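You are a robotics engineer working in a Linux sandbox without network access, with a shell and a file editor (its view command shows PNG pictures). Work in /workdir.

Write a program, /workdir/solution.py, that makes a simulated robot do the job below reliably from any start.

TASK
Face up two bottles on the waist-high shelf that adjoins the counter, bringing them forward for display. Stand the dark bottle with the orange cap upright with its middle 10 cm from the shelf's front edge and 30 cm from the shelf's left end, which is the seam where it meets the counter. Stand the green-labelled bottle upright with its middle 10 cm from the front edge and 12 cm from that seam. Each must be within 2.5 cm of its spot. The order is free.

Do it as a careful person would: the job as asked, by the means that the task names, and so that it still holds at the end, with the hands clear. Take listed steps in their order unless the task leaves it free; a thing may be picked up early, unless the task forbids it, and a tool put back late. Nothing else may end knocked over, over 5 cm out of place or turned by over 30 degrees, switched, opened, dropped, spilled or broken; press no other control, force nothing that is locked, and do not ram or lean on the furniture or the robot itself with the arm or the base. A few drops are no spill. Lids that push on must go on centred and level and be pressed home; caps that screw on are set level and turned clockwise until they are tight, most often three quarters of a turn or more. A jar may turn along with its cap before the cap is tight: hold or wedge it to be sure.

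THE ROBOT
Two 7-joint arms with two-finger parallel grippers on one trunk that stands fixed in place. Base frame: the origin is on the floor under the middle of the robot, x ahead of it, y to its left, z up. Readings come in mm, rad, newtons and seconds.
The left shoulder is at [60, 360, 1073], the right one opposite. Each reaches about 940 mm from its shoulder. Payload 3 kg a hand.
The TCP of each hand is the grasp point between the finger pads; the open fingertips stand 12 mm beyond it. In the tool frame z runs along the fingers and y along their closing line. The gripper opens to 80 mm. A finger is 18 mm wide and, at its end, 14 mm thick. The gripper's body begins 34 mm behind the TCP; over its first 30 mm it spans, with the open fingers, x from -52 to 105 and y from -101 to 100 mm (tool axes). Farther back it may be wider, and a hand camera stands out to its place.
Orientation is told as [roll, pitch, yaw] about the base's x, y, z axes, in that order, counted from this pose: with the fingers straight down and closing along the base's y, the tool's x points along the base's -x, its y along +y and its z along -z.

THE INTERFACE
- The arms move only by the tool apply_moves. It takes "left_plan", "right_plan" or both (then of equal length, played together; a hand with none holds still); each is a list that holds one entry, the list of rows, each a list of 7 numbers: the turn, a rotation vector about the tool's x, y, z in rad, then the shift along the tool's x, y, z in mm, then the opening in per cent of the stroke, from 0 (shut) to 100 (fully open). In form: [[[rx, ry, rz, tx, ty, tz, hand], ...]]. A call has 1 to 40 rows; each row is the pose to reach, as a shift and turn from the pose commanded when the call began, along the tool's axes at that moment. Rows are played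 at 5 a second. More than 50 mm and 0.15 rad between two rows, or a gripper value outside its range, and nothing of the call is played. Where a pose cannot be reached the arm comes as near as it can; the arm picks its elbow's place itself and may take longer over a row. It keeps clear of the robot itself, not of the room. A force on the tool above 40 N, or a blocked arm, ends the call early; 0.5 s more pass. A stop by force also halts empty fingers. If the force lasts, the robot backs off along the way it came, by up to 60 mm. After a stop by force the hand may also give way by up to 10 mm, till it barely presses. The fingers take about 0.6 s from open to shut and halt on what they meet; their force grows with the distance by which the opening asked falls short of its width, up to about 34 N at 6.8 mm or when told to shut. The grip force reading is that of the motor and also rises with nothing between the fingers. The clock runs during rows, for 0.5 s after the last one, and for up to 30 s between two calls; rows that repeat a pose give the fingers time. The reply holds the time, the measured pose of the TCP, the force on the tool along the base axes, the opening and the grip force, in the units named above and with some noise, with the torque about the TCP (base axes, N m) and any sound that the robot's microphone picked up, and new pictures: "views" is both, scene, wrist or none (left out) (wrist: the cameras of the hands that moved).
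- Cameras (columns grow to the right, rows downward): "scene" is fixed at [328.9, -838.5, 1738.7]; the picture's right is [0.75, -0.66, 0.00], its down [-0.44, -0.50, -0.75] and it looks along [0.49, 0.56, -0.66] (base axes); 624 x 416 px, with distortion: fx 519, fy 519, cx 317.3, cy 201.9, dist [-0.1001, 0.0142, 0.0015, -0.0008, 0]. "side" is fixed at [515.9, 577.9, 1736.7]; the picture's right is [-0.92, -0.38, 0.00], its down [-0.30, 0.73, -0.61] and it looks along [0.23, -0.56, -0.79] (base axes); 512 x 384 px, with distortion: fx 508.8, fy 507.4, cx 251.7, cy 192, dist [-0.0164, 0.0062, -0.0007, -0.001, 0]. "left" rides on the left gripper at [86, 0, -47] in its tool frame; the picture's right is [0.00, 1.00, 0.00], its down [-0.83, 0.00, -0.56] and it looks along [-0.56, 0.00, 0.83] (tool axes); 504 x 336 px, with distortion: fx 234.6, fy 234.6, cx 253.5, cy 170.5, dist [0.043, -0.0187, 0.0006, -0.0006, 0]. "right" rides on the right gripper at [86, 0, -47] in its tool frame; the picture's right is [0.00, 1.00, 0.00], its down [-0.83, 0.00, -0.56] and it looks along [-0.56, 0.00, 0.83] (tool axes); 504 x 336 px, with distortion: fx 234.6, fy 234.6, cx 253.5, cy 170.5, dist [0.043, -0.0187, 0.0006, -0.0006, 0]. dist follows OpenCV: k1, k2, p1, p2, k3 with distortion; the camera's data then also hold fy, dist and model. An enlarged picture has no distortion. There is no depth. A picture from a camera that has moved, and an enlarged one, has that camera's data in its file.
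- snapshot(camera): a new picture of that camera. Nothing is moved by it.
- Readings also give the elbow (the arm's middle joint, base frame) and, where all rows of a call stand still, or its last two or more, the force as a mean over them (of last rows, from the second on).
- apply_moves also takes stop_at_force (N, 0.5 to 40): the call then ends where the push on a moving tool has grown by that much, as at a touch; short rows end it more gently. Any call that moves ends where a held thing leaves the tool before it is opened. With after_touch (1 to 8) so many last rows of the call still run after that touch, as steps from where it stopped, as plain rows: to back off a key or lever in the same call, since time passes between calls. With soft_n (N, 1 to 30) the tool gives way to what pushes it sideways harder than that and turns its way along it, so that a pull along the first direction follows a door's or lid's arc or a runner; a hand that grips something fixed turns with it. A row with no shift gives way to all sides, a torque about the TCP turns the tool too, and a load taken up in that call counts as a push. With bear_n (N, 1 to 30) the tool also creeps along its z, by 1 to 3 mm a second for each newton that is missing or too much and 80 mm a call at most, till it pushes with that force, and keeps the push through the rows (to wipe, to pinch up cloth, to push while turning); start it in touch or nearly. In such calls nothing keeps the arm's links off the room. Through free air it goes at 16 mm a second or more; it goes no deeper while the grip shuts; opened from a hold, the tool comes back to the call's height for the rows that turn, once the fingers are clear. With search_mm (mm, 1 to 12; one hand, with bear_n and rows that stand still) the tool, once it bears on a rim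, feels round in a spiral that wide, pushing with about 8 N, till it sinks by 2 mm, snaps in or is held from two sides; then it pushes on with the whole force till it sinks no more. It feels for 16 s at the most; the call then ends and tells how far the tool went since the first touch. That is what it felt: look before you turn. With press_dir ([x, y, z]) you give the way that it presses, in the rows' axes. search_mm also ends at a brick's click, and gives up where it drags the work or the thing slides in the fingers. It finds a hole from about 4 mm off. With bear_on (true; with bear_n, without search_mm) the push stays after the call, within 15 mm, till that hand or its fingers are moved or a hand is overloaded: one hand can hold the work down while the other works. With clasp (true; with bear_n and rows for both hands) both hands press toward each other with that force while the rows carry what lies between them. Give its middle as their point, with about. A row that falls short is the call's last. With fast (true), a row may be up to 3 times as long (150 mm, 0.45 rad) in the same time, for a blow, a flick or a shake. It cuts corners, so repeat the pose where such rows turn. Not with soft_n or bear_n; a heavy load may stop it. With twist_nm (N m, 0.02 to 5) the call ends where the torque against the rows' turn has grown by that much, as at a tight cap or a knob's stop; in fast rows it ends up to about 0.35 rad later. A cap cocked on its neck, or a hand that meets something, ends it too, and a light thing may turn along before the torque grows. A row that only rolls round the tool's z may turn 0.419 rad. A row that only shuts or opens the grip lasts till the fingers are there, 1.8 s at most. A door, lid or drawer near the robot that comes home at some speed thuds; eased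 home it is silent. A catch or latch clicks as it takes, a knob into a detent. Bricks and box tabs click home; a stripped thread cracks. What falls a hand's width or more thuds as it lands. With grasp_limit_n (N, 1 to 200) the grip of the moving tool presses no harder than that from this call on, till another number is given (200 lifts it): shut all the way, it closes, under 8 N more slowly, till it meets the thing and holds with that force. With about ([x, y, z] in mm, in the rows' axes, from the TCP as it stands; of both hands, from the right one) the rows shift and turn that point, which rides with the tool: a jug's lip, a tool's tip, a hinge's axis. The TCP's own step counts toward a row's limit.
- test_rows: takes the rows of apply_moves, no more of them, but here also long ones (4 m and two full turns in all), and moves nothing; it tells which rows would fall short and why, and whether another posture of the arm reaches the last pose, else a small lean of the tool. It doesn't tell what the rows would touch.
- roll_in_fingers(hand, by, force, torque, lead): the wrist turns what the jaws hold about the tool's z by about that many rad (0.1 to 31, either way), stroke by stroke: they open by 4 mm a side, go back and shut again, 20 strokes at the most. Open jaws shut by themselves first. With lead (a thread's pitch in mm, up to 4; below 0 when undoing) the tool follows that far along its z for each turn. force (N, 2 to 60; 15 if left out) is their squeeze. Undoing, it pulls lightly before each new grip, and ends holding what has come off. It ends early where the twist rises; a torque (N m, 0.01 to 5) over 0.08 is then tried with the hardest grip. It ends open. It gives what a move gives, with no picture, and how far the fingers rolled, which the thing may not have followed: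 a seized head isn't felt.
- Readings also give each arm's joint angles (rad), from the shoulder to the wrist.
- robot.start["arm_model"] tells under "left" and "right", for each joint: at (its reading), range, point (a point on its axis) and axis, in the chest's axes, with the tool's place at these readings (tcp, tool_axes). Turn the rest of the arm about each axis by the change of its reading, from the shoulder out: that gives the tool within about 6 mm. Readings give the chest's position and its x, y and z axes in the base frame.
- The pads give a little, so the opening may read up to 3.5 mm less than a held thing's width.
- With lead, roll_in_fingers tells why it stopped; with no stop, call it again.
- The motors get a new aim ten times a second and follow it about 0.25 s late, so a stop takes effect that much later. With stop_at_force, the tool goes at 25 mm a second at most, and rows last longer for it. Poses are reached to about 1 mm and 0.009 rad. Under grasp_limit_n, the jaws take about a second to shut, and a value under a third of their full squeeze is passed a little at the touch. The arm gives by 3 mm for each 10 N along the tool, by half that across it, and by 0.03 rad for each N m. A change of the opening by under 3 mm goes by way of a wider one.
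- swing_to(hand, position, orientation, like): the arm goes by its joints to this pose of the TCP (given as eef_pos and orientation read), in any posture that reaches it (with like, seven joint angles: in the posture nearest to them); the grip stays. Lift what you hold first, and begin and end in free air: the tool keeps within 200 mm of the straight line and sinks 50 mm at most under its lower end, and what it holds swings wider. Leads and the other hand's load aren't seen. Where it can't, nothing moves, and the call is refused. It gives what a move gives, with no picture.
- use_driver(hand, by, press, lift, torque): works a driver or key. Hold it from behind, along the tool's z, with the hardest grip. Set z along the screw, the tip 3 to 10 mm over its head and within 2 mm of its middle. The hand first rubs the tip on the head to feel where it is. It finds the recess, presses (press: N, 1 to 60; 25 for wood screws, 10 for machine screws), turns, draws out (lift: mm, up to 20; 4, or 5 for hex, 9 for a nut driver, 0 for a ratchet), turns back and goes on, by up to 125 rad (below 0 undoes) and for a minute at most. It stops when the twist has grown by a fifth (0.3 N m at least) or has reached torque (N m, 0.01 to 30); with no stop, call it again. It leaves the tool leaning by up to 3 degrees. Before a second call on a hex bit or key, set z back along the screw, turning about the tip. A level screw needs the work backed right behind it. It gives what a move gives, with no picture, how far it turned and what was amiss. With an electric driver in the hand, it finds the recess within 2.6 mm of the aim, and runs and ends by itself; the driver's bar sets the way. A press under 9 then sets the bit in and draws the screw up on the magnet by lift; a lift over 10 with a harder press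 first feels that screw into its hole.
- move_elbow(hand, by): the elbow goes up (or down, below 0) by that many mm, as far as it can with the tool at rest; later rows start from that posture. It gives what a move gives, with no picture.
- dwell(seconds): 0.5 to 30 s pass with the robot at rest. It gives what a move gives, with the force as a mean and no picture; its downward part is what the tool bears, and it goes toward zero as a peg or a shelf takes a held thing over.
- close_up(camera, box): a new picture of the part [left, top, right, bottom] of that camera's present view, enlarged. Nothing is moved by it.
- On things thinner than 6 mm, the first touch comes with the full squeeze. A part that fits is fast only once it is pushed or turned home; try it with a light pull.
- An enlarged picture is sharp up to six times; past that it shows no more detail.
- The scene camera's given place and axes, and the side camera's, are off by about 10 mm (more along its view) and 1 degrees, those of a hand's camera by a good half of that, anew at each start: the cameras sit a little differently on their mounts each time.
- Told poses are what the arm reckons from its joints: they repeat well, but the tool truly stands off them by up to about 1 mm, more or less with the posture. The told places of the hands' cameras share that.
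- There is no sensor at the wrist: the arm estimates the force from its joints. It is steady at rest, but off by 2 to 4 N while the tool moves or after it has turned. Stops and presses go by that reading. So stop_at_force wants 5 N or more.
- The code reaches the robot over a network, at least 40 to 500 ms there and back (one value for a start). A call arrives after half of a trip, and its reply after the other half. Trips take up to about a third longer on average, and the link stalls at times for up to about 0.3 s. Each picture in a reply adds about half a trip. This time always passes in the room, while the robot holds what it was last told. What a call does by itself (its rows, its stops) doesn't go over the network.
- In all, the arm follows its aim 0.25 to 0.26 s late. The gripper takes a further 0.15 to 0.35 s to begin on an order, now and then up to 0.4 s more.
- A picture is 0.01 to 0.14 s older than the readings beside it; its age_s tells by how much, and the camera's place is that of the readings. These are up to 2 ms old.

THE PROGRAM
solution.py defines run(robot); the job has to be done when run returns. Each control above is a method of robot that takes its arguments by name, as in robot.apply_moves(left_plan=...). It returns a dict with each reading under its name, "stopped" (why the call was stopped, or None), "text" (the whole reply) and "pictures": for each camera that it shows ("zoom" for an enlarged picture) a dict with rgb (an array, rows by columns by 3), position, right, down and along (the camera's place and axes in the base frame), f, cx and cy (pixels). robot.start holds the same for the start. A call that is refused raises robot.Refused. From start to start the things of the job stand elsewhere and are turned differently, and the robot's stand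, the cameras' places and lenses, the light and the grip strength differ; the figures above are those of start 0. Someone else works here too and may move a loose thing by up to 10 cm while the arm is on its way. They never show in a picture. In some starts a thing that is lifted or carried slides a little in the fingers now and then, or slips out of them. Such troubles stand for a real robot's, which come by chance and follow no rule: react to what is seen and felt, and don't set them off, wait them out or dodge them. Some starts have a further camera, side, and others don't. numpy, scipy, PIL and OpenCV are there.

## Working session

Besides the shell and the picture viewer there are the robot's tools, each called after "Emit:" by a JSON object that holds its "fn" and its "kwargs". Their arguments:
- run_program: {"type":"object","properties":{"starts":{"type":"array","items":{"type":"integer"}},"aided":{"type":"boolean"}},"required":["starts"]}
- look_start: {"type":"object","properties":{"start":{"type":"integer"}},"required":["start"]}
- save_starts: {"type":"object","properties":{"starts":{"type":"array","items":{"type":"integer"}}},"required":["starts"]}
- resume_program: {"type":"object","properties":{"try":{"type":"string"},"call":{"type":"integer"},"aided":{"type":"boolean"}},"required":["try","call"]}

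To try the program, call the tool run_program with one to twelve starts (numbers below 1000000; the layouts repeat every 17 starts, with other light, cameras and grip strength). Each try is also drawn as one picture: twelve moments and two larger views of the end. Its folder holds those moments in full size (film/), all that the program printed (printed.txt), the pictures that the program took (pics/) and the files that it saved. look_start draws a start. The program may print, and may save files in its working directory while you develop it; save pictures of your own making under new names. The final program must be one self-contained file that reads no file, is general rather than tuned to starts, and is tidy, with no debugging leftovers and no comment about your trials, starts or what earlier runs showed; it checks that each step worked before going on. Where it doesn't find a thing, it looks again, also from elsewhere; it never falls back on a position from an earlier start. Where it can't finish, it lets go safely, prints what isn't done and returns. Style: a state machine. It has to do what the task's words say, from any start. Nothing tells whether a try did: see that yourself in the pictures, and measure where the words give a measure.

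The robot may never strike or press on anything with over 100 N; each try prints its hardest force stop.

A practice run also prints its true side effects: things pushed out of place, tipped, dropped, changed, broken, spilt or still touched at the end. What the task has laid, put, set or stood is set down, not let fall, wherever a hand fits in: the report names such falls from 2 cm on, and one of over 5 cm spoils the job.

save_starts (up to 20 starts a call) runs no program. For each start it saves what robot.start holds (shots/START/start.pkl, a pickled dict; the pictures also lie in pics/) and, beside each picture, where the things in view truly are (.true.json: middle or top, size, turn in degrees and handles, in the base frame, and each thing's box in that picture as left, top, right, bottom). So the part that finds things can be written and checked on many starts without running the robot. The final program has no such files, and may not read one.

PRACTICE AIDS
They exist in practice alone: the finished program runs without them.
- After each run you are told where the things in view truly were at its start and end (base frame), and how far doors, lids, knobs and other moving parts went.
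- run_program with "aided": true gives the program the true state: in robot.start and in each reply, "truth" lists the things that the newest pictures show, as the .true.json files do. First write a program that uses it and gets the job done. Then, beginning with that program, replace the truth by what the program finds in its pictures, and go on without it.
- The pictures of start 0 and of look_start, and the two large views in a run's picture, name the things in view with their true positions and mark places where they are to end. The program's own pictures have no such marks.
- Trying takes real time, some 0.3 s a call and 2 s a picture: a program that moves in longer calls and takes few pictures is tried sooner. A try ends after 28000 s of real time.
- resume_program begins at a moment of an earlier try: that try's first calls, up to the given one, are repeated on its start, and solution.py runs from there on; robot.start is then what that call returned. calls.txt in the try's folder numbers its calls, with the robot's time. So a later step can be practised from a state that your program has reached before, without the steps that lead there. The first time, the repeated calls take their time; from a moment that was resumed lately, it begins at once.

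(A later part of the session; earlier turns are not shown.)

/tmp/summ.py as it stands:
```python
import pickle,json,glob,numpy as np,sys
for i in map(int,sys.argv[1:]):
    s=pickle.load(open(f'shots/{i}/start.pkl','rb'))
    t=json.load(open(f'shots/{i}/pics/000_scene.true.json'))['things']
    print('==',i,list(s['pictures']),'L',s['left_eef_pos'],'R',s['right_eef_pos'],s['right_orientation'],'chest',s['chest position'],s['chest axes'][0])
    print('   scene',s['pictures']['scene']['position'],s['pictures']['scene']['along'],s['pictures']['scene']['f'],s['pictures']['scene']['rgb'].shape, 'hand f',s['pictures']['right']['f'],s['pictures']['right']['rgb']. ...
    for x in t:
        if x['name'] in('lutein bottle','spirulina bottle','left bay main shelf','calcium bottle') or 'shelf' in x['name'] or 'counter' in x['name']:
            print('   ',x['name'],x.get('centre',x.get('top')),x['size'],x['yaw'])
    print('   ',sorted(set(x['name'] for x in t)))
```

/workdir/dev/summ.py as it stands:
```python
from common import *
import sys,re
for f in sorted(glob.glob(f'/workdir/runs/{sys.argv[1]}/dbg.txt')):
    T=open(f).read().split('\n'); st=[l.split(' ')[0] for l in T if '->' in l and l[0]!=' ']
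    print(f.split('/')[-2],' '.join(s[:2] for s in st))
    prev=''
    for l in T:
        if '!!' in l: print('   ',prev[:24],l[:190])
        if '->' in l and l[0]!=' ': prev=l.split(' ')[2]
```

Emit:
{"fn": "run_program", "kwargs": {"starts": [3005,3008,3009,3010,3011,3012]}}

```text
start 3005: the program ran to its end; ended at 109 s after 61 calls; force stops 0; side effects: none; picture: runs/011_start3005/film.png
truly, at the start (base frame, mm): lutein bottle middle [978.0, 163.0, 979.0], turned 143.0 degrees; left bay main shelf top [860.0, -132.0, 930.0], turned -90.0 degrees; spirulina bottle middle [974.0, 285.0, 974.0], turned -75.0 degrees; bottle cap middle [545.0, 420.0, 1016.0], turned -90.0 degrees; calcium bottle middle [545.0, 420.0, 976.0], turned -90.0 degrees; bottle cap middle [650.0, 460.0, 1008.0], turned -110.0 degrees; bottle cap middle [560.0, 570.0, 1036.0], turned -80.0 degrees; vitamin bottle middle [650.0, 460.0, 971.0], turned -110.0 degrees; price card middle [747.0, -168.0, 930.0], turned -89.0 degrees; collagen bottle middle [560.0, 570.0, 987.0], turned -80.0 degrees; price card middle [741.0, 22.0, 930.0], turned -86.0 degrees; price card middle [746.0, 221.0, 930.0], turned -88.0 degrees; bottle cap middle [535.0, 680.0, 1017.0], turned -70.0 degrees; bottle cap middle [872.0, -372.0, 1032.0], turned -95.0 degrees; fish oil bottle middle [535.0, 680.0, 975.0], turned -70.0 degrees; bottle cap middle [981.0, -145.0, 1008.0], turned -82.0 degrees
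truly, at the end (base frame, mm): lutein bottle middle [810.0, 33.0, 979.0], turned 143.0 degrees; left bay main shelf top [860.0, -132.0, 930.0], turned -90.0 degrees; spirulina bottle middle [811.0, 214.0, 974.0], turned -75.0 degrees; bottle cap middle [545.0, 420.0, 1016.0], turned -90.0 degrees; calcium bottle middle [545.0, 420.0, 976.0], turned -90.0 degrees; bottle cap middle [560.0, 570.0, 1036.0], turned -80.0 degrees; bottle cap middle [650.0, 460.0, 1008.0], turned -110.0 degrees; collagen bottle middle [560.0, 570.0, 987.0], turned -80.0 degrees; vitamin bottle middle [650.0, 460.0, 971.0], turned -110.0 degrees; bottle cap middle [535.0, 680.0, 1017.0], turned -70.0 degrees; fish oil bottle middle [535.0, 680.0, 975.0], turned -70.0 degrees; price card middle [746.0, -408.0, 930.0], turned -92.0 degrees; bottle cap middle [640.0, 710.0, 1032.0], turned -50.0 degrees; price card middle [746.0, 221.0, 930.0], turned -88.0 degrees; iron bottle middle [640.0, 710.0, 985.0], turned -50.0 degrees; bottle cap middle [811.0, 214.0, 1013.0], turned -75.0 degrees

start 3008: the program ran to its end; ended at 114 s after 66 calls; force stops 0; side effects: none; picture: runs/011_start3008/film.png
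truly, at the start (base frame, mm): lutein bottle middle [918.0, -1.0, 979.0], turned 167.0 degrees; left bay main shelf top [810.0, -282.0, 930.0], turned -90.0 degrees; spirulina bottle middle [924.0, 135.0, 974.0], turned -75.0 degrees; bottle cap middle [495.0, 270.0, 1016.0], turned -90.0 degrees; calcium bottle middle [495.0, 270.0, 976.0], turned -90.0 degrees; bottle cap middle [600.0, 310.0, 1008.0], turned -110.0 degrees; bottle cap middle [510.0, 420.0, 1036.0], turned -80.0 degrees; vitamin bottle middle [600.0, 310.0, 971.0], turned -110.0 degrees; collagen bottle middle [510.0, 420.0, 987.0], turned -80.0 degrees; price card middle [690.0, -128.0, 930.0], turned -86.0 degrees; price card middle [697.0, -318.0, 930.0], turned -89.0 degrees; price card middle [696.0, 71.0, 930.0], turned -88.0 degrees; bottle cap middle [485.0, 530.0, 1017.0], turned -70.0 degrees; fish oil bottle middle [485.0, 530.0, 975.0], turned -70.0 degrees; bottle cap middle [590.0, 560.0, 1032.0], turned -50.0 degrees; price card middle [692.0, 460.0, 930.0], turned -92.0 degrees
truly, at the end (base frame, mm): lutein bottle middle [758.0, -115.0, 979.0], turned 168.0 degrees; left bay main shelf top [810.0, -282.0, 930.0], turned -90.0 degrees; spirulina bottle middle [762.0, 68.0, 974.0], turned -75.0 degrees; bottle cap middle [510.0, 420.0, 1036.0], turned -80.0 degrees; bottle cap middle [495.0, 270.0, 1016.0], turned -90.0 degrees; collagen bottle middle [510.0, 420.0, 987.0], turned -80.0 degrees; bottle cap middle [485.0, 530.0, 1017.0], turned -70.0 degrees; bottle cap middle [600.0, 310.0, 1008.0], turned -110.0 degrees; calcium bottle middle [495.0, 270.0, 976.0], turned -90.0 degrees; fish oil bottle middle [485.0, 530.0, 975.0], turned -70.0 degrees; bottle cap middle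 [590.0, 560.0, 1032.0], turned -50.0 degrees; vitamin bottle middle [600.0, 310.0, 971.0], turned -110.0 degrees; iron bottle middle [590.0, 560.0, 985.0], turned -50.0 degrees; price card middle [692.0, 460.0, 930.0], turned -92.0 degrees; price card middle [697.0, -318.0, 930.0], turned -89.0 degrees; price card middle [696.0, -558.0, 930.0], turned -92.0 degrees

start 3009: the program ran to its end; ended at 99 s after 61 calls; force stops 0; side effects: none; picture: runs/011_start3009/film.png
truly, at the start (base frame, mm): lutein bottle middle [928.0, 60.0, 979.0], turned -178.0 degrees; left bay main shelf top [810.0, -232.0, 930.0], turned -90.0 degrees; spirulina bottle middle [924.0, 185.0, 974.0], turned -75.0 degrees; bottle cap middle [600.0, 360.0, 1008.0], turned -110.0 degrees; bottle cap middle [495.0, 320.0, 1016.0], turned -90.0 degrees; vitamin bottle middle [600.0, 360.0, 971.0], turned -110.0 degrees; calcium bottle middle [495.0, 320.0, 976.0], turned -90.0 degrees; price card middle [691.0, -78.0, 930.0], turned -86.0 degrees; collagen bottle middle [510.0, 470.0, 987.0], turned -80.0 degrees; price card middle [697.0, -268.0, 930.0], turned -88.0 degrees; price card middle [696.0, 121.0, 930.0], turned -88.0 degrees; bottle cap middle [918.0, 320.0, 1032.0], turned -77.0 degrees; price card middle [692.0, 510.0, 930.0], turned -92.0 degrees; bottle cap middle [918.0, 380.0, 1032.0], turned -84.0 degrees; bottle cap middle [590.0, 610.0, 1032.0], turned -50.0 degrees; bottle cap middle [485.0, 580.0, 1017.0], turned -70.0 degrees
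truly, at the end (base frame, mm): lutein bottle middle [763.0, -64.0, 979.0], turned -178.0 degrees; left bay main shelf top [810.0, -232.0, 930.0], turned -90.0 degrees; spirulina bottle middle [762.0, 116.0, 974.0], turned -75.0 degrees; bottle cap middle [510.0, 470.0, 1036.0], turned -80.0 degrees; bottle cap middle [495.0, 320.0, 1016.0], turned -90.0 degrees; calcium bottle middle [495.0, 320.0, 976.0], turned -90.0 degrees; bottle cap middle [600.0, 360.0, 1008.0], turned -110.0 degrees; collagen bottle middle [510.0, 470.0, 987.0], turned -80.0 degrees; bottle cap middle [485.0, 580.0, 1017.0], turned -70.0 degrees; vitamin bottle middle [600.0, 360.0, 971.0], turned -110.0 degrees; fish oil bottle middle [485.0, 580.0, 975.0], turned -70.0 degrees; bottle cap middle [590.0, 610.0, 1032.0], turned -50.0 degrees; iron bottle middle [590.0, 610.0, 985.0], turned -50.0 degrees; price card middle [696.0, -508.0, 930.0], turned -92.0 degrees; price card middle [692.0, 510.0, 930.0], turned -92.0 degrees; price card middle [697.0, -268.0, 930.0], turned -88.0 degrees

start 3010: the program ran to its end; ended at 253 s after 130 calls; force stops 0; side effects: none; picture: runs/011_start3010/film.png
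truly, at the start (base frame, mm): lutein bottle middle [911.0, -108.0, 979.0], turned 169.0 degrees; left bay main shelf top [810.0, -332.0, 930.0], turned -90.0 degrees; spirulina bottle middle [924.0, 85.0, 974.0], turned -75.0 degrees; bottle cap middle [600.0, 260.0, 1008.0], turned -110.0 degrees; bottle cap middle [495.0, 220.0, 1016.0], turned -90.0 degrees; bottle cap middle [510.0, 370.0, 1036.0], turned -80.0 degrees; vitamin bottle middle [600.0, 260.0, 971.0], turned -110.0 degrees; calcium bottle middle [495.0, 220.0, 976.0], turned -90.0 degrees; collagen bottle middle [510.0, 370.0, 987.0], turned -80.0 degrees; bottle cap middle [485.0, 480.0, 1017.0], turned -70.0 degrees; price card middle [692.0, 410.0, 930.0], turned -92.0 degrees; price card middle [691.0, -178.0, 930.0], turned -86.0 degrees; bottle cap middle [918.0, 220.0, 1032.0], turned -77.0 degrees; price card middle [697.0, -368.0, 930.0], turned -88.0 degrees; bottle cap middle [918.0, 280.0, 1032.0], turned -84.0 degrees; iron bottle middle [590.0, 510.0, 985.0], turned -50.0 degrees
truly, at the end (base frame, mm): lutein bottle middle [758.0, -164.0, 979.0], turned 165.0 degrees; left bay main shelf top [810.0, -332.0, 930.0], turned -90.0 degrees; spirulina bottle middle [762.0, 17.0, 974.0], turned -69.0 degrees; bottle cap middle [485.0, 480.0, 1017.0], turned -70.0 degrees; collagen bottle middle [510.0, 370.0, 987.0], turned -80.0 degrees; bottle cap middle [495.0, 220.0, 1016.0], turned -90.0 degrees; fish oil bottle middle [485.0, 480.0, 975.0], turned -70.0 degrees; calcium bottle middle [495.0, 220.0, 976.0], turned -90.0 degrees; vitamin bottle middle [600.0, 260.0, 971.0], turned -110.0 degrees; price card middle [692.0, 410.0, 930.0], turned -92.0 degrees; price card middle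 [697.0, -368.0, 930.0], turned -88.0 degrees; bottle cap middle [490.0, 720.0, 1009.0], turned -60.0 degrees; price card middle [692.0, 570.0, 930.0], turned -89.0 degrees; price card middle [696.0, -608.0, 930.0], turned -92.0 degrees; zinc bottle middle [490.0, 720.0, 972.0], turned -60.0 degrees; price card middle [691.0, -178.0, 930.0], turned -86.0 degrees

start 3011: the program ran to its end; ended at 132 s after 87 calls; force stops 0; side effects: none; picture: runs/011_start3011/film.png
truly, at the start (base frame, mm): lutein bottle middle [913.0, -99.0, 979.0], turned 116.0 degrees; left bay main shelf top [810.0, -332.0, 930.0], turned -90.0 degrees; spirulina bottle middle [924.0, 85.0, 974.0], turned -75.0 degrees; bottle cap middle [495.0, 220.0, 1016.0], turned -90.0 degrees; bottle cap middle [600.0, 260.0, 1008.0], turned -110.0 degrees; calcium bottle middle [495.0, 220.0, 976.0], turned -90.0 degrees; vitamin bottle middle [600.0, 260.0, 971.0], turned -110.0 degrees; bottle cap middle [510.0, 370.0, 1036.0], turned -80.0 degrees; collagen bottle middle [510.0, 370.0, 987.0], turned -80.0 degrees; price card middle [696.0, 21.0, 930.0], turned -88.0 degrees; bottle cap middle [485.0, 480.0, 1017.0], turned -70.0 degrees; price card middle [690.0, -178.0, 930.0], turned -86.0 degrees; price card middle [692.0, 410.0, 930.0], turned -92.0 degrees; fish oil bottle middle [485.0, 480.0, 975.0], turned -70.0 degrees; bottle cap middle [918.0, 220.0, 1032.0], turned -77.0 degrees; iron bottle middle [590.0, 510.0, 985.0], turned -50.0 degrees
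truly, at the end (base frame, mm): lutein bottle middle [761.0, -165.0, 979.0], turned 116.0 degrees; left bay main shelf top [810.0, -332.0, 930.0], turned -90.0 degrees; spirulina bottle middle [762.0, 15.0, 974.0], turned -75.0 degrees; bottle cap middle [495.0, 220.0, 1016.0], turned -90.0 degrees; bottle cap middle [590.0, 510.0, 1032.0], turned -50.0 degrees; bottle cap middle [600.0, 260.0, 1008.0], turned -110.0 degrees; price card middle [697.0, -368.0, 930.0], turned -89.0 degrees; bottle cap middle [490.0, 720.0, 1009.0], turned -60.0 degrees; zinc bottle middle [490.0, 720.0, 972.0], turned -60.0 degrees; price card middle [696.0, -608.0, 930.0], turned -92.0 degrees; bottle cap middle [595.0, 730.0, 1032.0], turned 170.0 degrees; price card middle [690.0, -178.0, 930.0], turned -86.0 degrees; iron bottle middle [595.0, 730.0, 985.0], turned 170.0 degrees; bottle cap middle [822.0, -572.0, 1032.0], turned -95.0 degrees; bottle cap middle [761.0, -165.0, 1024.0], turned 116.0 degrees

start 3012: the program ran to its end; ended at 82 s after 61 calls; force stops 0; side effects: none; picture: runs/011_start3012/film.png
truly, at the start (base frame, mm): lutein bottle middle [923.0, 70.0, 979.0], turned 1.0 degrees; left bay main shelf top [810.0, -182.0, 930.0], turned -90.0 degrees; spirulina bottle middle [924.0, 235.0, 974.0], turned -75.0 degrees; bottle cap middle [495.0, 370.0, 1016.0], turned -90.0 degrees; bottle cap middle [600.0, 410.0, 1008.0], turned -110.0 degrees; calcium bottle middle [495.0, 370.0, 976.0], turned -90.0 degrees; vitamin bottle middle [600.0, 410.0, 971.0], turned -110.0 degrees; bottle cap middle [510.0, 520.0, 1036.0], turned -80.0 degrees; collagen bottle middle [510.0, 520.0, 987.0], turned -80.0 degrees; price card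 middle [696.0, 171.0, 930.0], turned -88.0 degrees; price card middle [697.0, -218.0, 930.0], turned -89.0 degrees; price card middle [690.0, -28.0, 930.0], turned -86.0 degrees; price card middle [692.0, 560.0, 930.0], turned -92.0 degrees; fish oil bottle middle [485.0, 630.0, 975.0], turned -70.0 degrees; bottle cap middle [918.0, 370.0, 1032.0], turned -77.0 degrees; bottle cap middle [822.0, -422.0, 1032.0], turned -95.0 degrees
truly, at the end (base frame, mm): lutein bottle middle [761.0, -15.0, 979.0], turned 1.0 degrees; left bay main shelf top [810.0, -182.0, 930.0], turned -90.0 degrees; spirulina bottle middle [763.0, 165.0, 974.0], turned -75.0 degrees; bottle cap middle [495.0, 370.0, 1016.0], turned -90.0 degrees; bottle cap middle [510.0, 520.0, 1036.0], turned -80.0 degrees; calcium bottle middle [495.0, 370.0, 976.0], turned -90.0 degrees; bottle cap middle [600.0, 410.0, 1008.0], turned -110.0 degrees; collagen bottle middle [510.0, 520.0, 987.0], turned -80.0 degrees; vitamin bottle middle [600.0, 410.0, 971.0], turned -110.0 degrees; bottle cap middle [485.0, 630.0, 1017.0], turned -70.0 degrees; fish oil bottle middle [485.0, 630.0, 975.0], turned -70.0 degrees; bottle cap middle [590.0, 660.0, 1032.0], turned -50.0 degrees; price card middle [696.0, -458.0, 930.0], turned -92.0 degrees; iron bottle middle [590.0, 660.0, 985.0], turned -50.0 degrees; price card middle [692.0, 560.0, 930.0], turned -92.0 degrees; bottle cap middle [822.0, -422.0, 1032.0], turned -95.0 degrees
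```

```bash
cd /workdir/dev; python3 summ.py '011*' | sed 's/SU CH AP GR LI CA SE RE BA WI/*/g' | cut -c1-170; echo; cut -c1-220 ../runs/011_start3010/dbg.txt
```

```text
011_start3005 PA FI * * SU CH FI
011_start3008 PA FI * * SU CH FI
011_start3009 PA FI * * SU CH FI
011_start3010 PA FI SU CH AP GR LI SE RE BA WI * * * * SU CH FI
    LIFT     slide 13.9 !!
    SET_DOWN     47.0 r [904.2, -108.8, 1040.4] F [-0.8, -0.4, 0.1] w 39.7 elb 1211.9 !! ["stopped in row 6 (right hand): the force on the tool changed by as much as was 
    CARRY     slide 63.6 !!
    SET_DOWN     101.8 r [829.7, -135.9, 1041.9] F [-1.4, -0.4, 1.0] w 39.4 elb 1287.9 !! ["stopped in row 6 (right hand): the force on the tool changed by as much as was
    CARRY     194.9 l [866.9, 60.5, 1030.6] F [-2.0, -1.0, 2.2] w 39.5 elb 1229.0 !! ["stopped in row 11 (left hand): the force on the tool changed by as much as was aske
    SET_DOWN     196.7 l [866.5, 60.4, 1030.6] F [-0.6, 0.3, 1.9] w 39.5 elb 1228.8 !! ["stopped in row 4 (left hand): the force on the tool changed by as much as was ask
011_start3011 PA FI SU CH AP GR LI SE RE BA WI * * SU CH FI
    LIFT     slide 12.2 !!
    SET_DOWN     33.9 r [905.9, -99.5, 1038.0] F [-0.3, 0.2, 0.6] w 39.8 elb 1207.0 !! ["stopped in row 7 (right hand): the force on the tool changed by as much as was as
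    SET_DOWN     35.6 r [905.6, -99.8, 1038.0] F [0.1, 0.0, 0.3] w 39.8 elb 1207.9 !! ["stopped in row 6 (right hand): the force on the tool changed by as much as was ask
011_start3012 PA FI * * SU CH FI

    1.7 l [540.0, 235.7, 1197.9] F [2.3, 1.5, -1.5] w 80.0 elb 1398.9
    4.1 r [439.9, -420.2, 1190.2] F [-0.5, 1.0, 1.3] w 80.0 elb 1370.9
PARK -> FIND_SHELF  cpu 0.0
    6.5 l [540.2, 140.0, 1150.0] F [-0.8, 1.4, -1.2] w 80.0 elb 1397.1
    10.1 l [604.0, -11.3, 1130.5] F [-1.0, 1.7, -2.4] w 80.0 elb 1379.9
    12.4 l [603.7, -11.1, 1130.0] F [0.9, 1.5, -3.3] w 80.0 elb 1376.9
FIND_SHELF -> SURVEY (array([660.5, 136.5, 930. ]), 0.34) cpu 1.1
    15.0 l [611.3, -14.1, 1130.0] F [-0.3, 0.8, -3.0] w 80.0 elb 1373.0
SURVEY -> CHOOSE ({'dark': array([ 911.9, -105.9,  930. ]), 'gree': array([924.8,  87.8, 930. ])}, 118) cpu 0.1
CHOOSE -> APPROACH ('', 'dark', 'right', array([ 910. , -106.2, 1025.5,   10.3,   46. ]), 1.0, 2, 'room 14.0 spare 36.5') cpu 1.4
    21.4 l [440.1, 380.1, 1190.2] F [-0.2, 0.9, -3.6] w 80.0 elb 1369.8
    24.7 r [612.3, -164.1, 1129.8] F [-0.4, -0.4, 1.8] w 80.0 elb 1397.0
    26.8 r [612.2, -164.1, 1129.8] F [-0.1, 0.1, 2.2] w 80.0 elb 1397.0
    29.5 r [786.9, -128.6, 1066.1] F [-1.1, 0.8, 0.6] w 60.0 elb 1324.0
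    32.4 r [852.7, -117.1, 1061.2] F [-1.6, 0.8, 1.3] w 60.0 elb 1274.0
    35.2 r [884.3, -111.9, 1045.5] F [-2.3, 0.7, 1.3] w 60.0 elb 1237.9
APPROACH -> GRIP (({'dark': array([ 911.6, -107.3,  930. ]), 'gree': array([924.8,  87.8, 930. ])}, 118), 'dark', 'right', array([ 909.6, -107.7, 1025.5,   10.3,   46. ]), 1.0, 2, 'room 14.0 spare 37.2') cpu 0.3
    38.7 r [909.3, -107.8, 1026.1] F [1.9, 1.0, 0.2] w 60.0 elb 1200.2
    40.9 r [909.4, -108.0, 1026.3] F [1.7, 0.9, 0.5] w 39.8 elb 1200.2
GRIP -> LIFT  cpu 0.0
    44.1 r [904.4, -108.6, 1040.4] F [2.4, -0.4, -1.2] w 39.7 elb 1211.9
    slide 13.9 !!
LIFT -> SET_DOWN  cpu 0.0
    47.0 r [904.2, -108.8, 1040.4] F [-0.8, -0.4, 0.1] w 39.7 elb 1211.9 !! ["stopped in row 6 (right hand): the force on the tool changed by as much as was asked; the commanded pose now lies on the row's line, as far al
SET_DOWN -> RELEASE  cpu 0.0
    49.0 r [904.7, -108.2, 1040.1] F [-0.6, -0.2, 0.6] w 59.5 elb 1211.0
RELEASE -> BACK_OFF  cpu 0.0
    50.8 r [877.3, -114.0, 1060.7] F [-2.1, 0.4, -0.8] w 59.5 elb 1250.8
    52.7 r [845.7, -119.4, 1060.7] F [-2.5, 0.1, 0.1] w 59.5 elb 1281.0
BACK_OFF -> WITHDRAW [ 908.5 -106.9  930. ] cpu 0.1
    56.4 r [612.1, -121.4, 1128.5] F [-2.9, -0.1, 0.8] w 79.5 elb 1394.0
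WITHDRAW -> SURVEY  cpu 0.0
    60.1 r [441.6, -421.3, 1188.9] F [-1.7, -2.4, -0.1] w 79.5 elb 1373.1
    64.3 l [612.2, -13.8, 1130.0] F [-0.1, 2.6, -2.8] w 80.0 elb 1372.9
SURVEY -> CHOOSE ({'dark': array([ 908.5, -106.9,  930. ]), 'gree': array([923.6,  87.3, 930. ])}, 116) cpu 0.1
CHOOSE -> APPROACH ('', 'dark', 'right', array([ 906.6, -107.3, 1025.5,   10.3,   46. ]), 1.0, 2, 'room 14.0 spare 40.0') cpu 1.6
    70.8 l [440.7, 379.8, 1190.5] F [0.1, 1.0, -1.5] w 80.0 elb 1369.9
    74.3 r [610.3, -162.3, 1129.2] F [-1.8, -0.9, -0.7] w 79.5 elb 1397.1
    77.1 r [783.8, -129.2, 1066.5] F [-3.1, -0.8, -0.4] w 59.5 elb 1323.9
    80.1 r [850.6, -116.1, 1061.8] F [-2.0, -1.0, 0.1] w 59.5 elb 1271.9
    82.8 r [882.1, -110.6, 1046.2] F [-3.7, 0.7, 0.9] w 59.5 elb 1236.2
    84.9 r [877.8, -112.8, 1046.6] F [-2.6, 0.4, 0.4] w 59.5 elb 1240.9
APPROACH -> GRIP (({'dark': array([ 907.3, -107.5,  930. ]), 'gree': array([923.6,  87.3, 930. ])}, 116), 'dark', 'right', array([ 905.4, -107.8, 1025.5,   10.3,   46. ]), 1.0, 2, 'room 14.0 spare 41.3') cpu 0.4
    88.8 r [905.7, -106.9, 1026.0] F [0.0, -0.3, -1.2] w 59.5 elb 1199.8
    91.3 r [905.7, -106.9, 1026.1] F [0.9, -0.4, -1.1] w 39.8 elb 1199.8
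GRIP -> LIFT  cpu 0.0
    93.7 r [900.7, -108.2, 1041.4] F [0.8, -0.4, 0.2] w 39.8 elb 1212.1
    slide 0.0 
LIFT -> CARRY  cpu 0.0
    99.0 r [830.4, -136.0, 1041.9] F [1.0, 0.6, 1.4] w 39.4 elb 1287.2
    slide 63.6 !!
CARRY -> SET_DOWN  cpu 0.0
    101.8 r [829.7, -135.9, 1041.9] F [-1.4, -0.4, 1.0] w 39.4 elb 1287.9 !! ["stopped in row 6 (right hand): the force on the tool changed by as much as was asked; the commanded pose now lies on the row's line, as far a
SET_DOWN -> RELEASE  cpu 0.0
    103.8 r [830.6, -136.2, 1041.9] F [-2.4, -0.6, -0.3] w 60.5 elb 1287.1
RELEASE -> BACK_OFF  cpu 0.0
    105.6 r [803.1, -140.8, 1060.5] F [-1.9, 0.0, 0.9] w 60.5 elb 1312.9
    107.3 r [771.5, -146.3, 1061.4] F [-0.7, -0.7, 1.0] w 60.5 elb 1333.0
BACK_OFF -> WITHDRAW [ 842.9 -131.   930. ] cpu 0.0
    110.3 r [613.4, -148.5, 1130.4] F [-1.5, -1.0, 0.8] w 80.0 elb 1394.9
WITHDRAW -> SURVEY  cpu 0.0
    113.7 r [442.1, -421.6, 1190.7] F [-1.4, 0.8, 0.9] w 80.0 elb 1374.1
    118.0 l [613.3, -13.5, 1130.0] F [0.2, 2.8, 0.3] w 80.0 elb 1373.1
SURVEY -> CHOOSE ({'dark': array([ 842.9, -131. ,  930. ]), 'gree': array([923.8,  87.5, 930. ])}, 114) cpu 0.1
CHOOSE -> APPROACH ('', 'dark', 'right', array([ 840.9, -131.4, 1025.5,   10.3,   46. ]), 1.0, 2, 'room 14.0 spare 109.7') cpu 0.9
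    123.8 l [440.3, 379.8, 1190.1] F [1.9, 0.7, -1.1] w 80.0 elb 1370.0
    127.2 r [612.5, -163.7, 1128.6] F [-1.9, -2.1, 0.2] w 80.0 elb 1396.0
    129.5 r [718.1, -153.6, 1064.8] F [-1.7, 0.7, 0.9] w 60.0 elb 1357.0
    132.6 r [784.0, -141.7, 1060.5] F [-1.9, -0.8, 0.7] w 60.0 elb 1318.0
    135.3 r [814.0, -135.8, 1045.1] F [-2.5, 0.4, 0.9] w 60.0 elb 1293.0
APPROACH -> GRIP (({'dark': array([ 842.3, -131.8,  930. ]), 'gree': array([923.8,  87.5, 930. ])}, 114), 'dark', 'right', array([ 840.3, -132.2, 1025.5,   10.3,   46. ]), 1.0, 2, 'room 14.0 spare 110.5') cpu 0.2
    138.7 r [840.4, -131.7, 1024.4] F [-0.4, -1.5, -0.5] w 60.0 elb 1266.1
    141.0 r [840.4, -131.7, 1024.5] F [-0.4, -1.1, -1.1] w 39.8 elb 1266.1
GRIP -> LIFT  cpu 0.0
    143.4 r [835.4, -132.7, 1039.9] F [0.9, 0.5, -0.1] w 39.8 elb 1275.0
    slide 0.0 
LIFT -> CARRY  cpu 0.0
    147.1 r [798.8, -147.6, 1039.3] F [1.8, 0.5, -0.7] w 39.8 elb 1303.1
    slide 0.0 
    150.7 r [760.6, -163.2, 1039.4] F [0.5, -1.3, -0.4] w 39.8 elb 1329.0
    slide 0.0 
CARRY -> SET_DOWN  cpu 0.1
    154.8 r [760.6, -162.8, 1024.6] F [-1.6, -0.5, 0.0] w 39.8 elb 1324.1
SET_DOWN -> RELEASE  cpu 0.0
    156.7 r [760.6, -163.0, 1024.1] F [-1.7, -0.6, -2.0] w 59.8 elb 1324.1
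RELEASE -> BACK_OFF  cpu 0.0
    158.8 r [732.5, -168.1, 1060.7] F [-1.6, 0.2, -1.5] w 59.8 elb 1351.1
    160.5 r [701.5, -174.1, 1061.0] F [-0.7, -0.3, -2.8] w 59.8 elb 1365.0
BACK_OFF -> WITHDRAW [ 762.9 -162.6  930. ] cpu 0.1
    163.4 r [611.9, -175.1, 1129.1] F [-2.1, 0.4, -2.0] w 79.8 elb 1393.9
WITHDRAW -> SURVEY  cpu 0.0
    166.8 r [440.4, -419.8, 1190.1] F [-2.1, 0.4, 0.0] w 79.8 elb 1370.0
    170.9 l [613.5, -12.9, 1129.7] F [-0.9, 1.7, -0.3] w 80.0 elb 1373.1
SURVEY -> CHOOSE ({'dark': array([ 762.9, -162.6,  930. ]), 'gree': array([924.1,  87.6, 930. ])}, 110) cpu 0.1
CHOOSE -> APPROACH ('', 'gree', 'left', array([ 922.1,   87.3, 1014. ,   10.3,   42. ]), 1.0, 2, 'room 14.0 spare 14.3') cpu 1.2
    175.8 l [799.3, 64.0, 1054.0] F [-0.4, 0.9, -1.2] w 60.0 elb 1295.9
    178.9 l [864.2, 73.5, 1050.2] F [-2.1, 2.5, -2.5] w 60.0 elb 1243.2
    181.9 l [895.2, 78.6, 1034.5] F [-2.0, 2.1, -2.1] w 60.0 elb 1202.9
APPROACH -> GRIP (({'dark': array([ 762.9, -162.6,  930. ]), 'gree': array([924.3,  84.8, 930. ])}, 110), 'gree', 'left', array([ 922.3,   84.4, 1014. ,   10.3,   42. ]), 1.0, 2, 'room 14.0 spare 13.1') cpu 0.8
    185.6 l [922.2, 83.0, 1014.8] F [1.2, -1.5, 1.6] w 60.0 elb 1151.2
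    187.9 l [923.0, 83.4, 1014.5] F [2.1, -1.7, 1.0] w 40.2 elb 1149.1
GRIP -> LIFT  cpu 0.0
    190.4 l [918.1, 82.4, 1029.3] F [1.4, 0.6, -3.6] w 40.2 elb 1164.0
    slide 0.0 
LIFT -> CARRY  cpu 0.0
    194.9 l [866.9, 60.5, 1030.6] F [-2.0, -1.0, 2.2] w 39.5 elb 1229.0 !! ["stopped in row 11 (left hand): the force on the tool changed by as much as was asked; the commanded pose now lies on the row's line, as far alo
CARRY -> SET_DOWN  cpu 0.0
    196.7 l [866.5, 60.4, 1030.6] F [-0.6, 0.3, 1.9] w 39.5 elb 1228.8 !! ["stopped in row 4 (left hand): the force on the tool changed by as much as was asked; the commanded pose now lies on the row's line, as far along
SET_DOWN -> RELEASE  cpu 0.0
    198.7 l [866.9, 61.0, 1030.4] F [1.5, 1.1, 1.7] w 60.5 elb 1228.8
RELEASE -> BACK_OFF  cpu 0.0
    200.5 l [839.4, 56.3, 1050.0] F [2.2, 0.4, -1.4] w 60.5 elb 1261.1
    202.2 l [807.7, 50.1, 1050.1] F [2.0, 0.7, 0.6] w 60.5 elb 1285.0
BACK_OFF -> WITHDRAW [869.9  62.  930. ] cpu 0.1
    205.7 l [611.3, 49.1, 1129.4] F [2.2, 0.1, 1.2] w 80.0 elb 1386.1
WITHDRAW -> SURVEY  cpu 0.0
    207.5 l [611.7, -13.7, 1129.1] F [1.1, 3.2, 1.0] w 80.0 elb 1372.8
SURVEY -> CHOOSE ({'dark': array([ 762.9, -162.6,  930. ]), 'gree': array([869.9,  62. , 930. ])}, 114) cpu 0.1
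CHOOSE -> APPROACH ('', 'gree', 'left', array([ 867.9,   62.4, 1014. ,   -9.7,   46. ]), 1.0, 2, 'room 14.0 spare 61.9') cpu 0.0
    211.1 l [745.1, 84.1, 1053.9] F [-0.3, 0.5, 1.1] w 60.0 elb 1334.1
    214.1 l [809.8, 73.4, 1049.7] F [-1.9, 0.8, -0.3] w 60.0 elb 1290.9
    216.9 l [840.2, 67.4, 1034.1] F [-0.6, 0.3, 0.0] w 60.0 elb 1260.0
APPROACH -> GRIP (({'dark': array([ 762.9, -162.6,  930. ]), 'gree': array([869.5,  61.8, 930. ])}, 114), 'gree', 'left', array([ 867.5,   62.2, 1014. ,   -9.7,   46. ]), 1.0, 2, 'room 14.0 spare 62.2') cpu 0.2
    220.4 l [867.8, 62.4, 1013.3] F [-2.6, 0.5, 0.9] w 60.0 elb 1225.0
    222.4 l [867.9, 62.5, 1013.8] F [-1.7, 0.7, 1.8] w 40.2 elb 1225.0
GRIP -> LIFT  cpu 0.0
    224.9 l [863.2, 63.1, 1029.1] F [2.3, -0.3, -4.1] w 40.2 elb 1235.9
    slide 0.0 
LIFT -> CARRY  cpu 0.0
    229.5 l [811.6, 40.8, 1028.7] F [1.7, 2.3, 1.9] w 40.2 elb 1273.0
    slide 0.0 
    233.9 l [759.6, 17.7, 1029.1] F [-2.1, -0.9, -2.4] w 40.2 elb 1302.8
    slide 0.0 
CARRY -> SET_DOWN  cpu 0.1
    238.1 l [759.5, 17.8, 1013.6] F [1.2, 0.2, 2.2] w 40.2 elb 1298.0
SET_DOWN -> RELEASE  cpu 0.0
    240.0 l [759.5, 17.9, 1012.7] F [0.0, 0.1, -0.6] w 60.2 elb 1297.0
RELEASE -> BACK_OFF  cpu 0.0
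    242.1 l [732.0, 22.5, 1049.8] F [1.4, 0.4, -2.1] w 60.2 elb 1325.9
    243.9 l [700.3, 28.1, 1049.8] F [2.0, 0.5, 0.1] w 60.2 elb 1342.8
BACK_OFF -> WITHDRAW [761.9  17.2 930. ] cpu 0.1
    246.6 l [611.3, 27.3, 1130.3] F [-0.9, 0.2, 1.6] w 80.0 elb 1383.0
WITHDRAW -> SURVEY  cpu 0.0
    248.1 l [611.8, -13.9, 1129.3] F [0.1, 2.5, -0.5] w 80.0 elb 1374.0
SURVEY -> CHOOSE ({'dark': array([ 762.9, -162.6,  930. ]), 'gree': array([761.9,  17.2, 930. ])}, 114) cpu 0.1
CHOOSE -> FINISH ('', 'gree', 'left', array([ 867.5,   62.2, 1014. ,   -9.7,   46. ]), 1.0, 2, 'room 14.0 spare 62.2') cpu 0.0
    253.0 l [439.7, 380.0, 1190.7] F [0.9, 0.9, 1.7] w 80.0 elb 1370.2
FINISH -> END  cpu 0.0
```

View /workdir/runs/011_start3010/film.png

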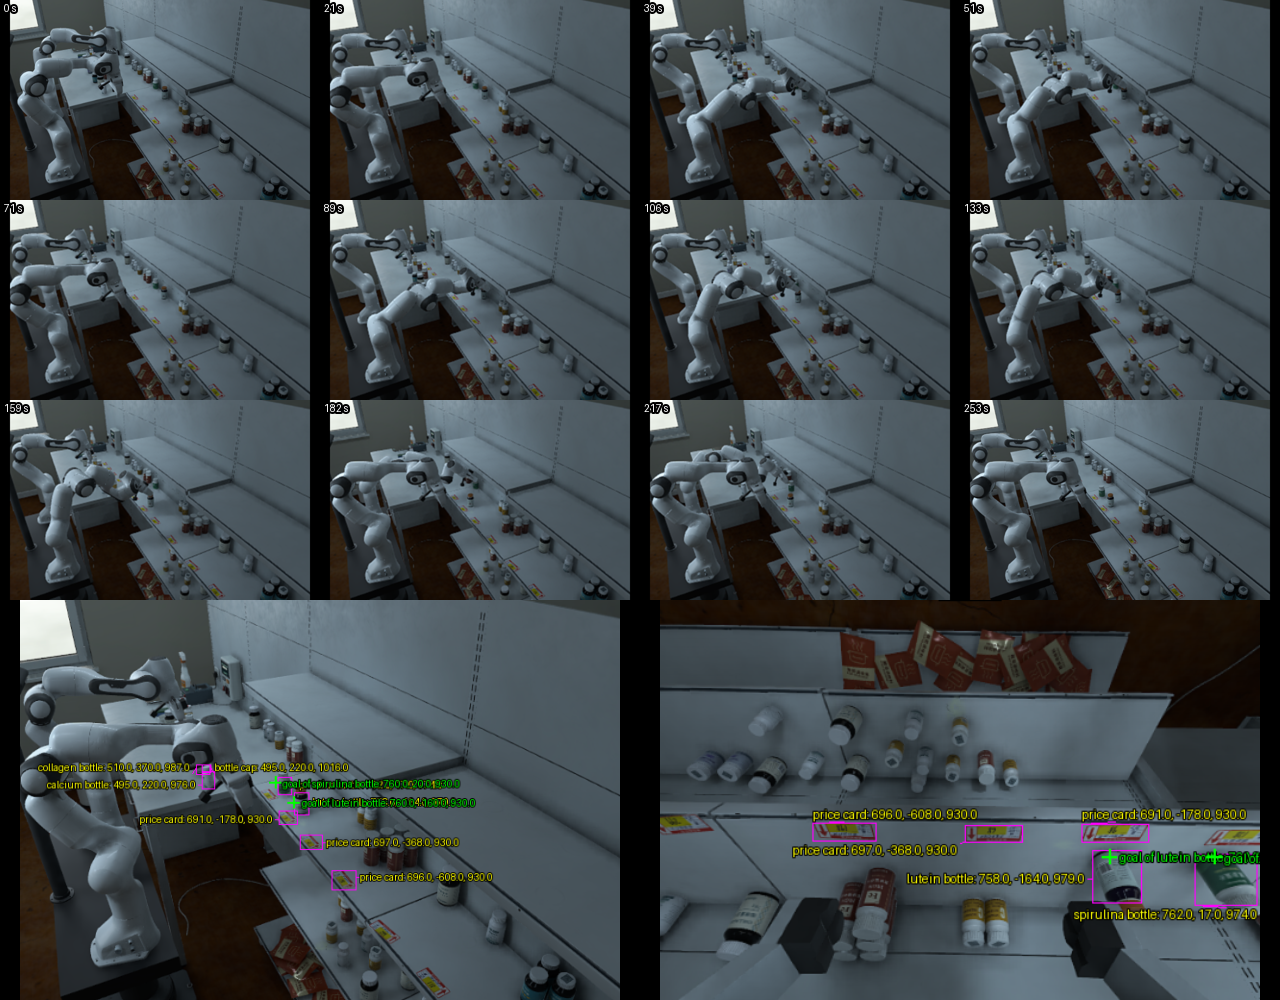

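```bash
cd /workdir/dev; cat show.py; python3 show.py 011_start3010 grip,lift,carry,set_down 4 0.7 0 16
```

```text
from common import *
import sys
pat=sys.argv[1]; keys=sys.argv[2].split(','); n=int(sys.argv[3]) if len(sys.argv)>3 else 5
sc=float(sys.argv[4]) if len(sys.argv)>4 else 0.7
lo,hi=(int(sys.argv[5]),int(sys.argv[6])) if len(sys.argv)>5 else (0,999)
ims=[]
for d,i,L in logs(pat):
    for t,h,p,r in pics(L):
        if any(t.startswith(k) for k in keys):
            a=np.float32(p['rgb']); a=np.clip(a/np.median(a.reshape(-1,3),0)*160,0,255).astype(np.uint8)
            im=cv2.resize(np.ascontiguousarray(a[::-1,::-1,::-1]),None,fx=sc,fy=sc,interpolation=cv2.INTER_AREA)
            cv2.putText(im,f"{i} {t.split(':')[0]} {r['time_s']}",(3,14),0,0.5,(0,0,255),1); ims.append(im)
print(len(ims)); grid(ims[lo:hi],n)
20
```

View /workdir/pics/t.png

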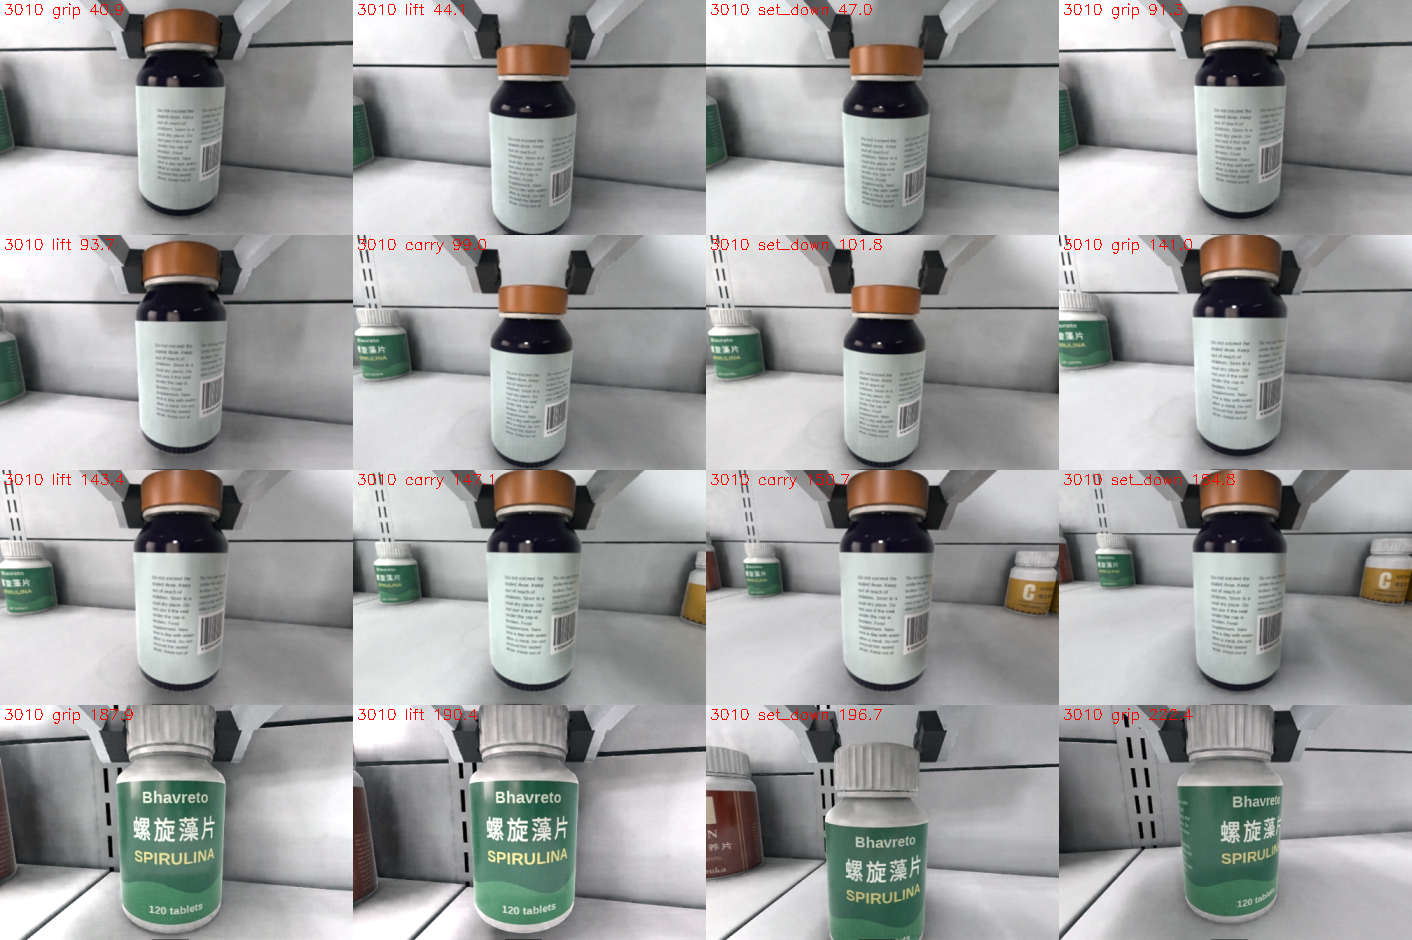

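```bash
cd /workdir; cp dev/main.py solution.py; python3 -m pyflakes solution.py 2>&1 | head; grep -n -E "open\(|pickle|truth|print\(|import " solution.py; wc -l solution.py; python3 -c "print([s%17 for s in range(41004,41016)])"
```

```text
python3.13: No module named pyflakes
8:from dataclasses import dataclass
9:from enum import Enum, auto
10:from itertools import product
12:import cv2
13:import numpy as np
14:from scipy.optimize import least_squares
15:from scipy.spatial.transform import Rotation
783:            print(f"Not done: the {kind.name} was not seen standing on its spot.")
788 solution.py
[0, 1, 2, 3, 4, 5, 6, 7, 8, 9, 10, 11]
```

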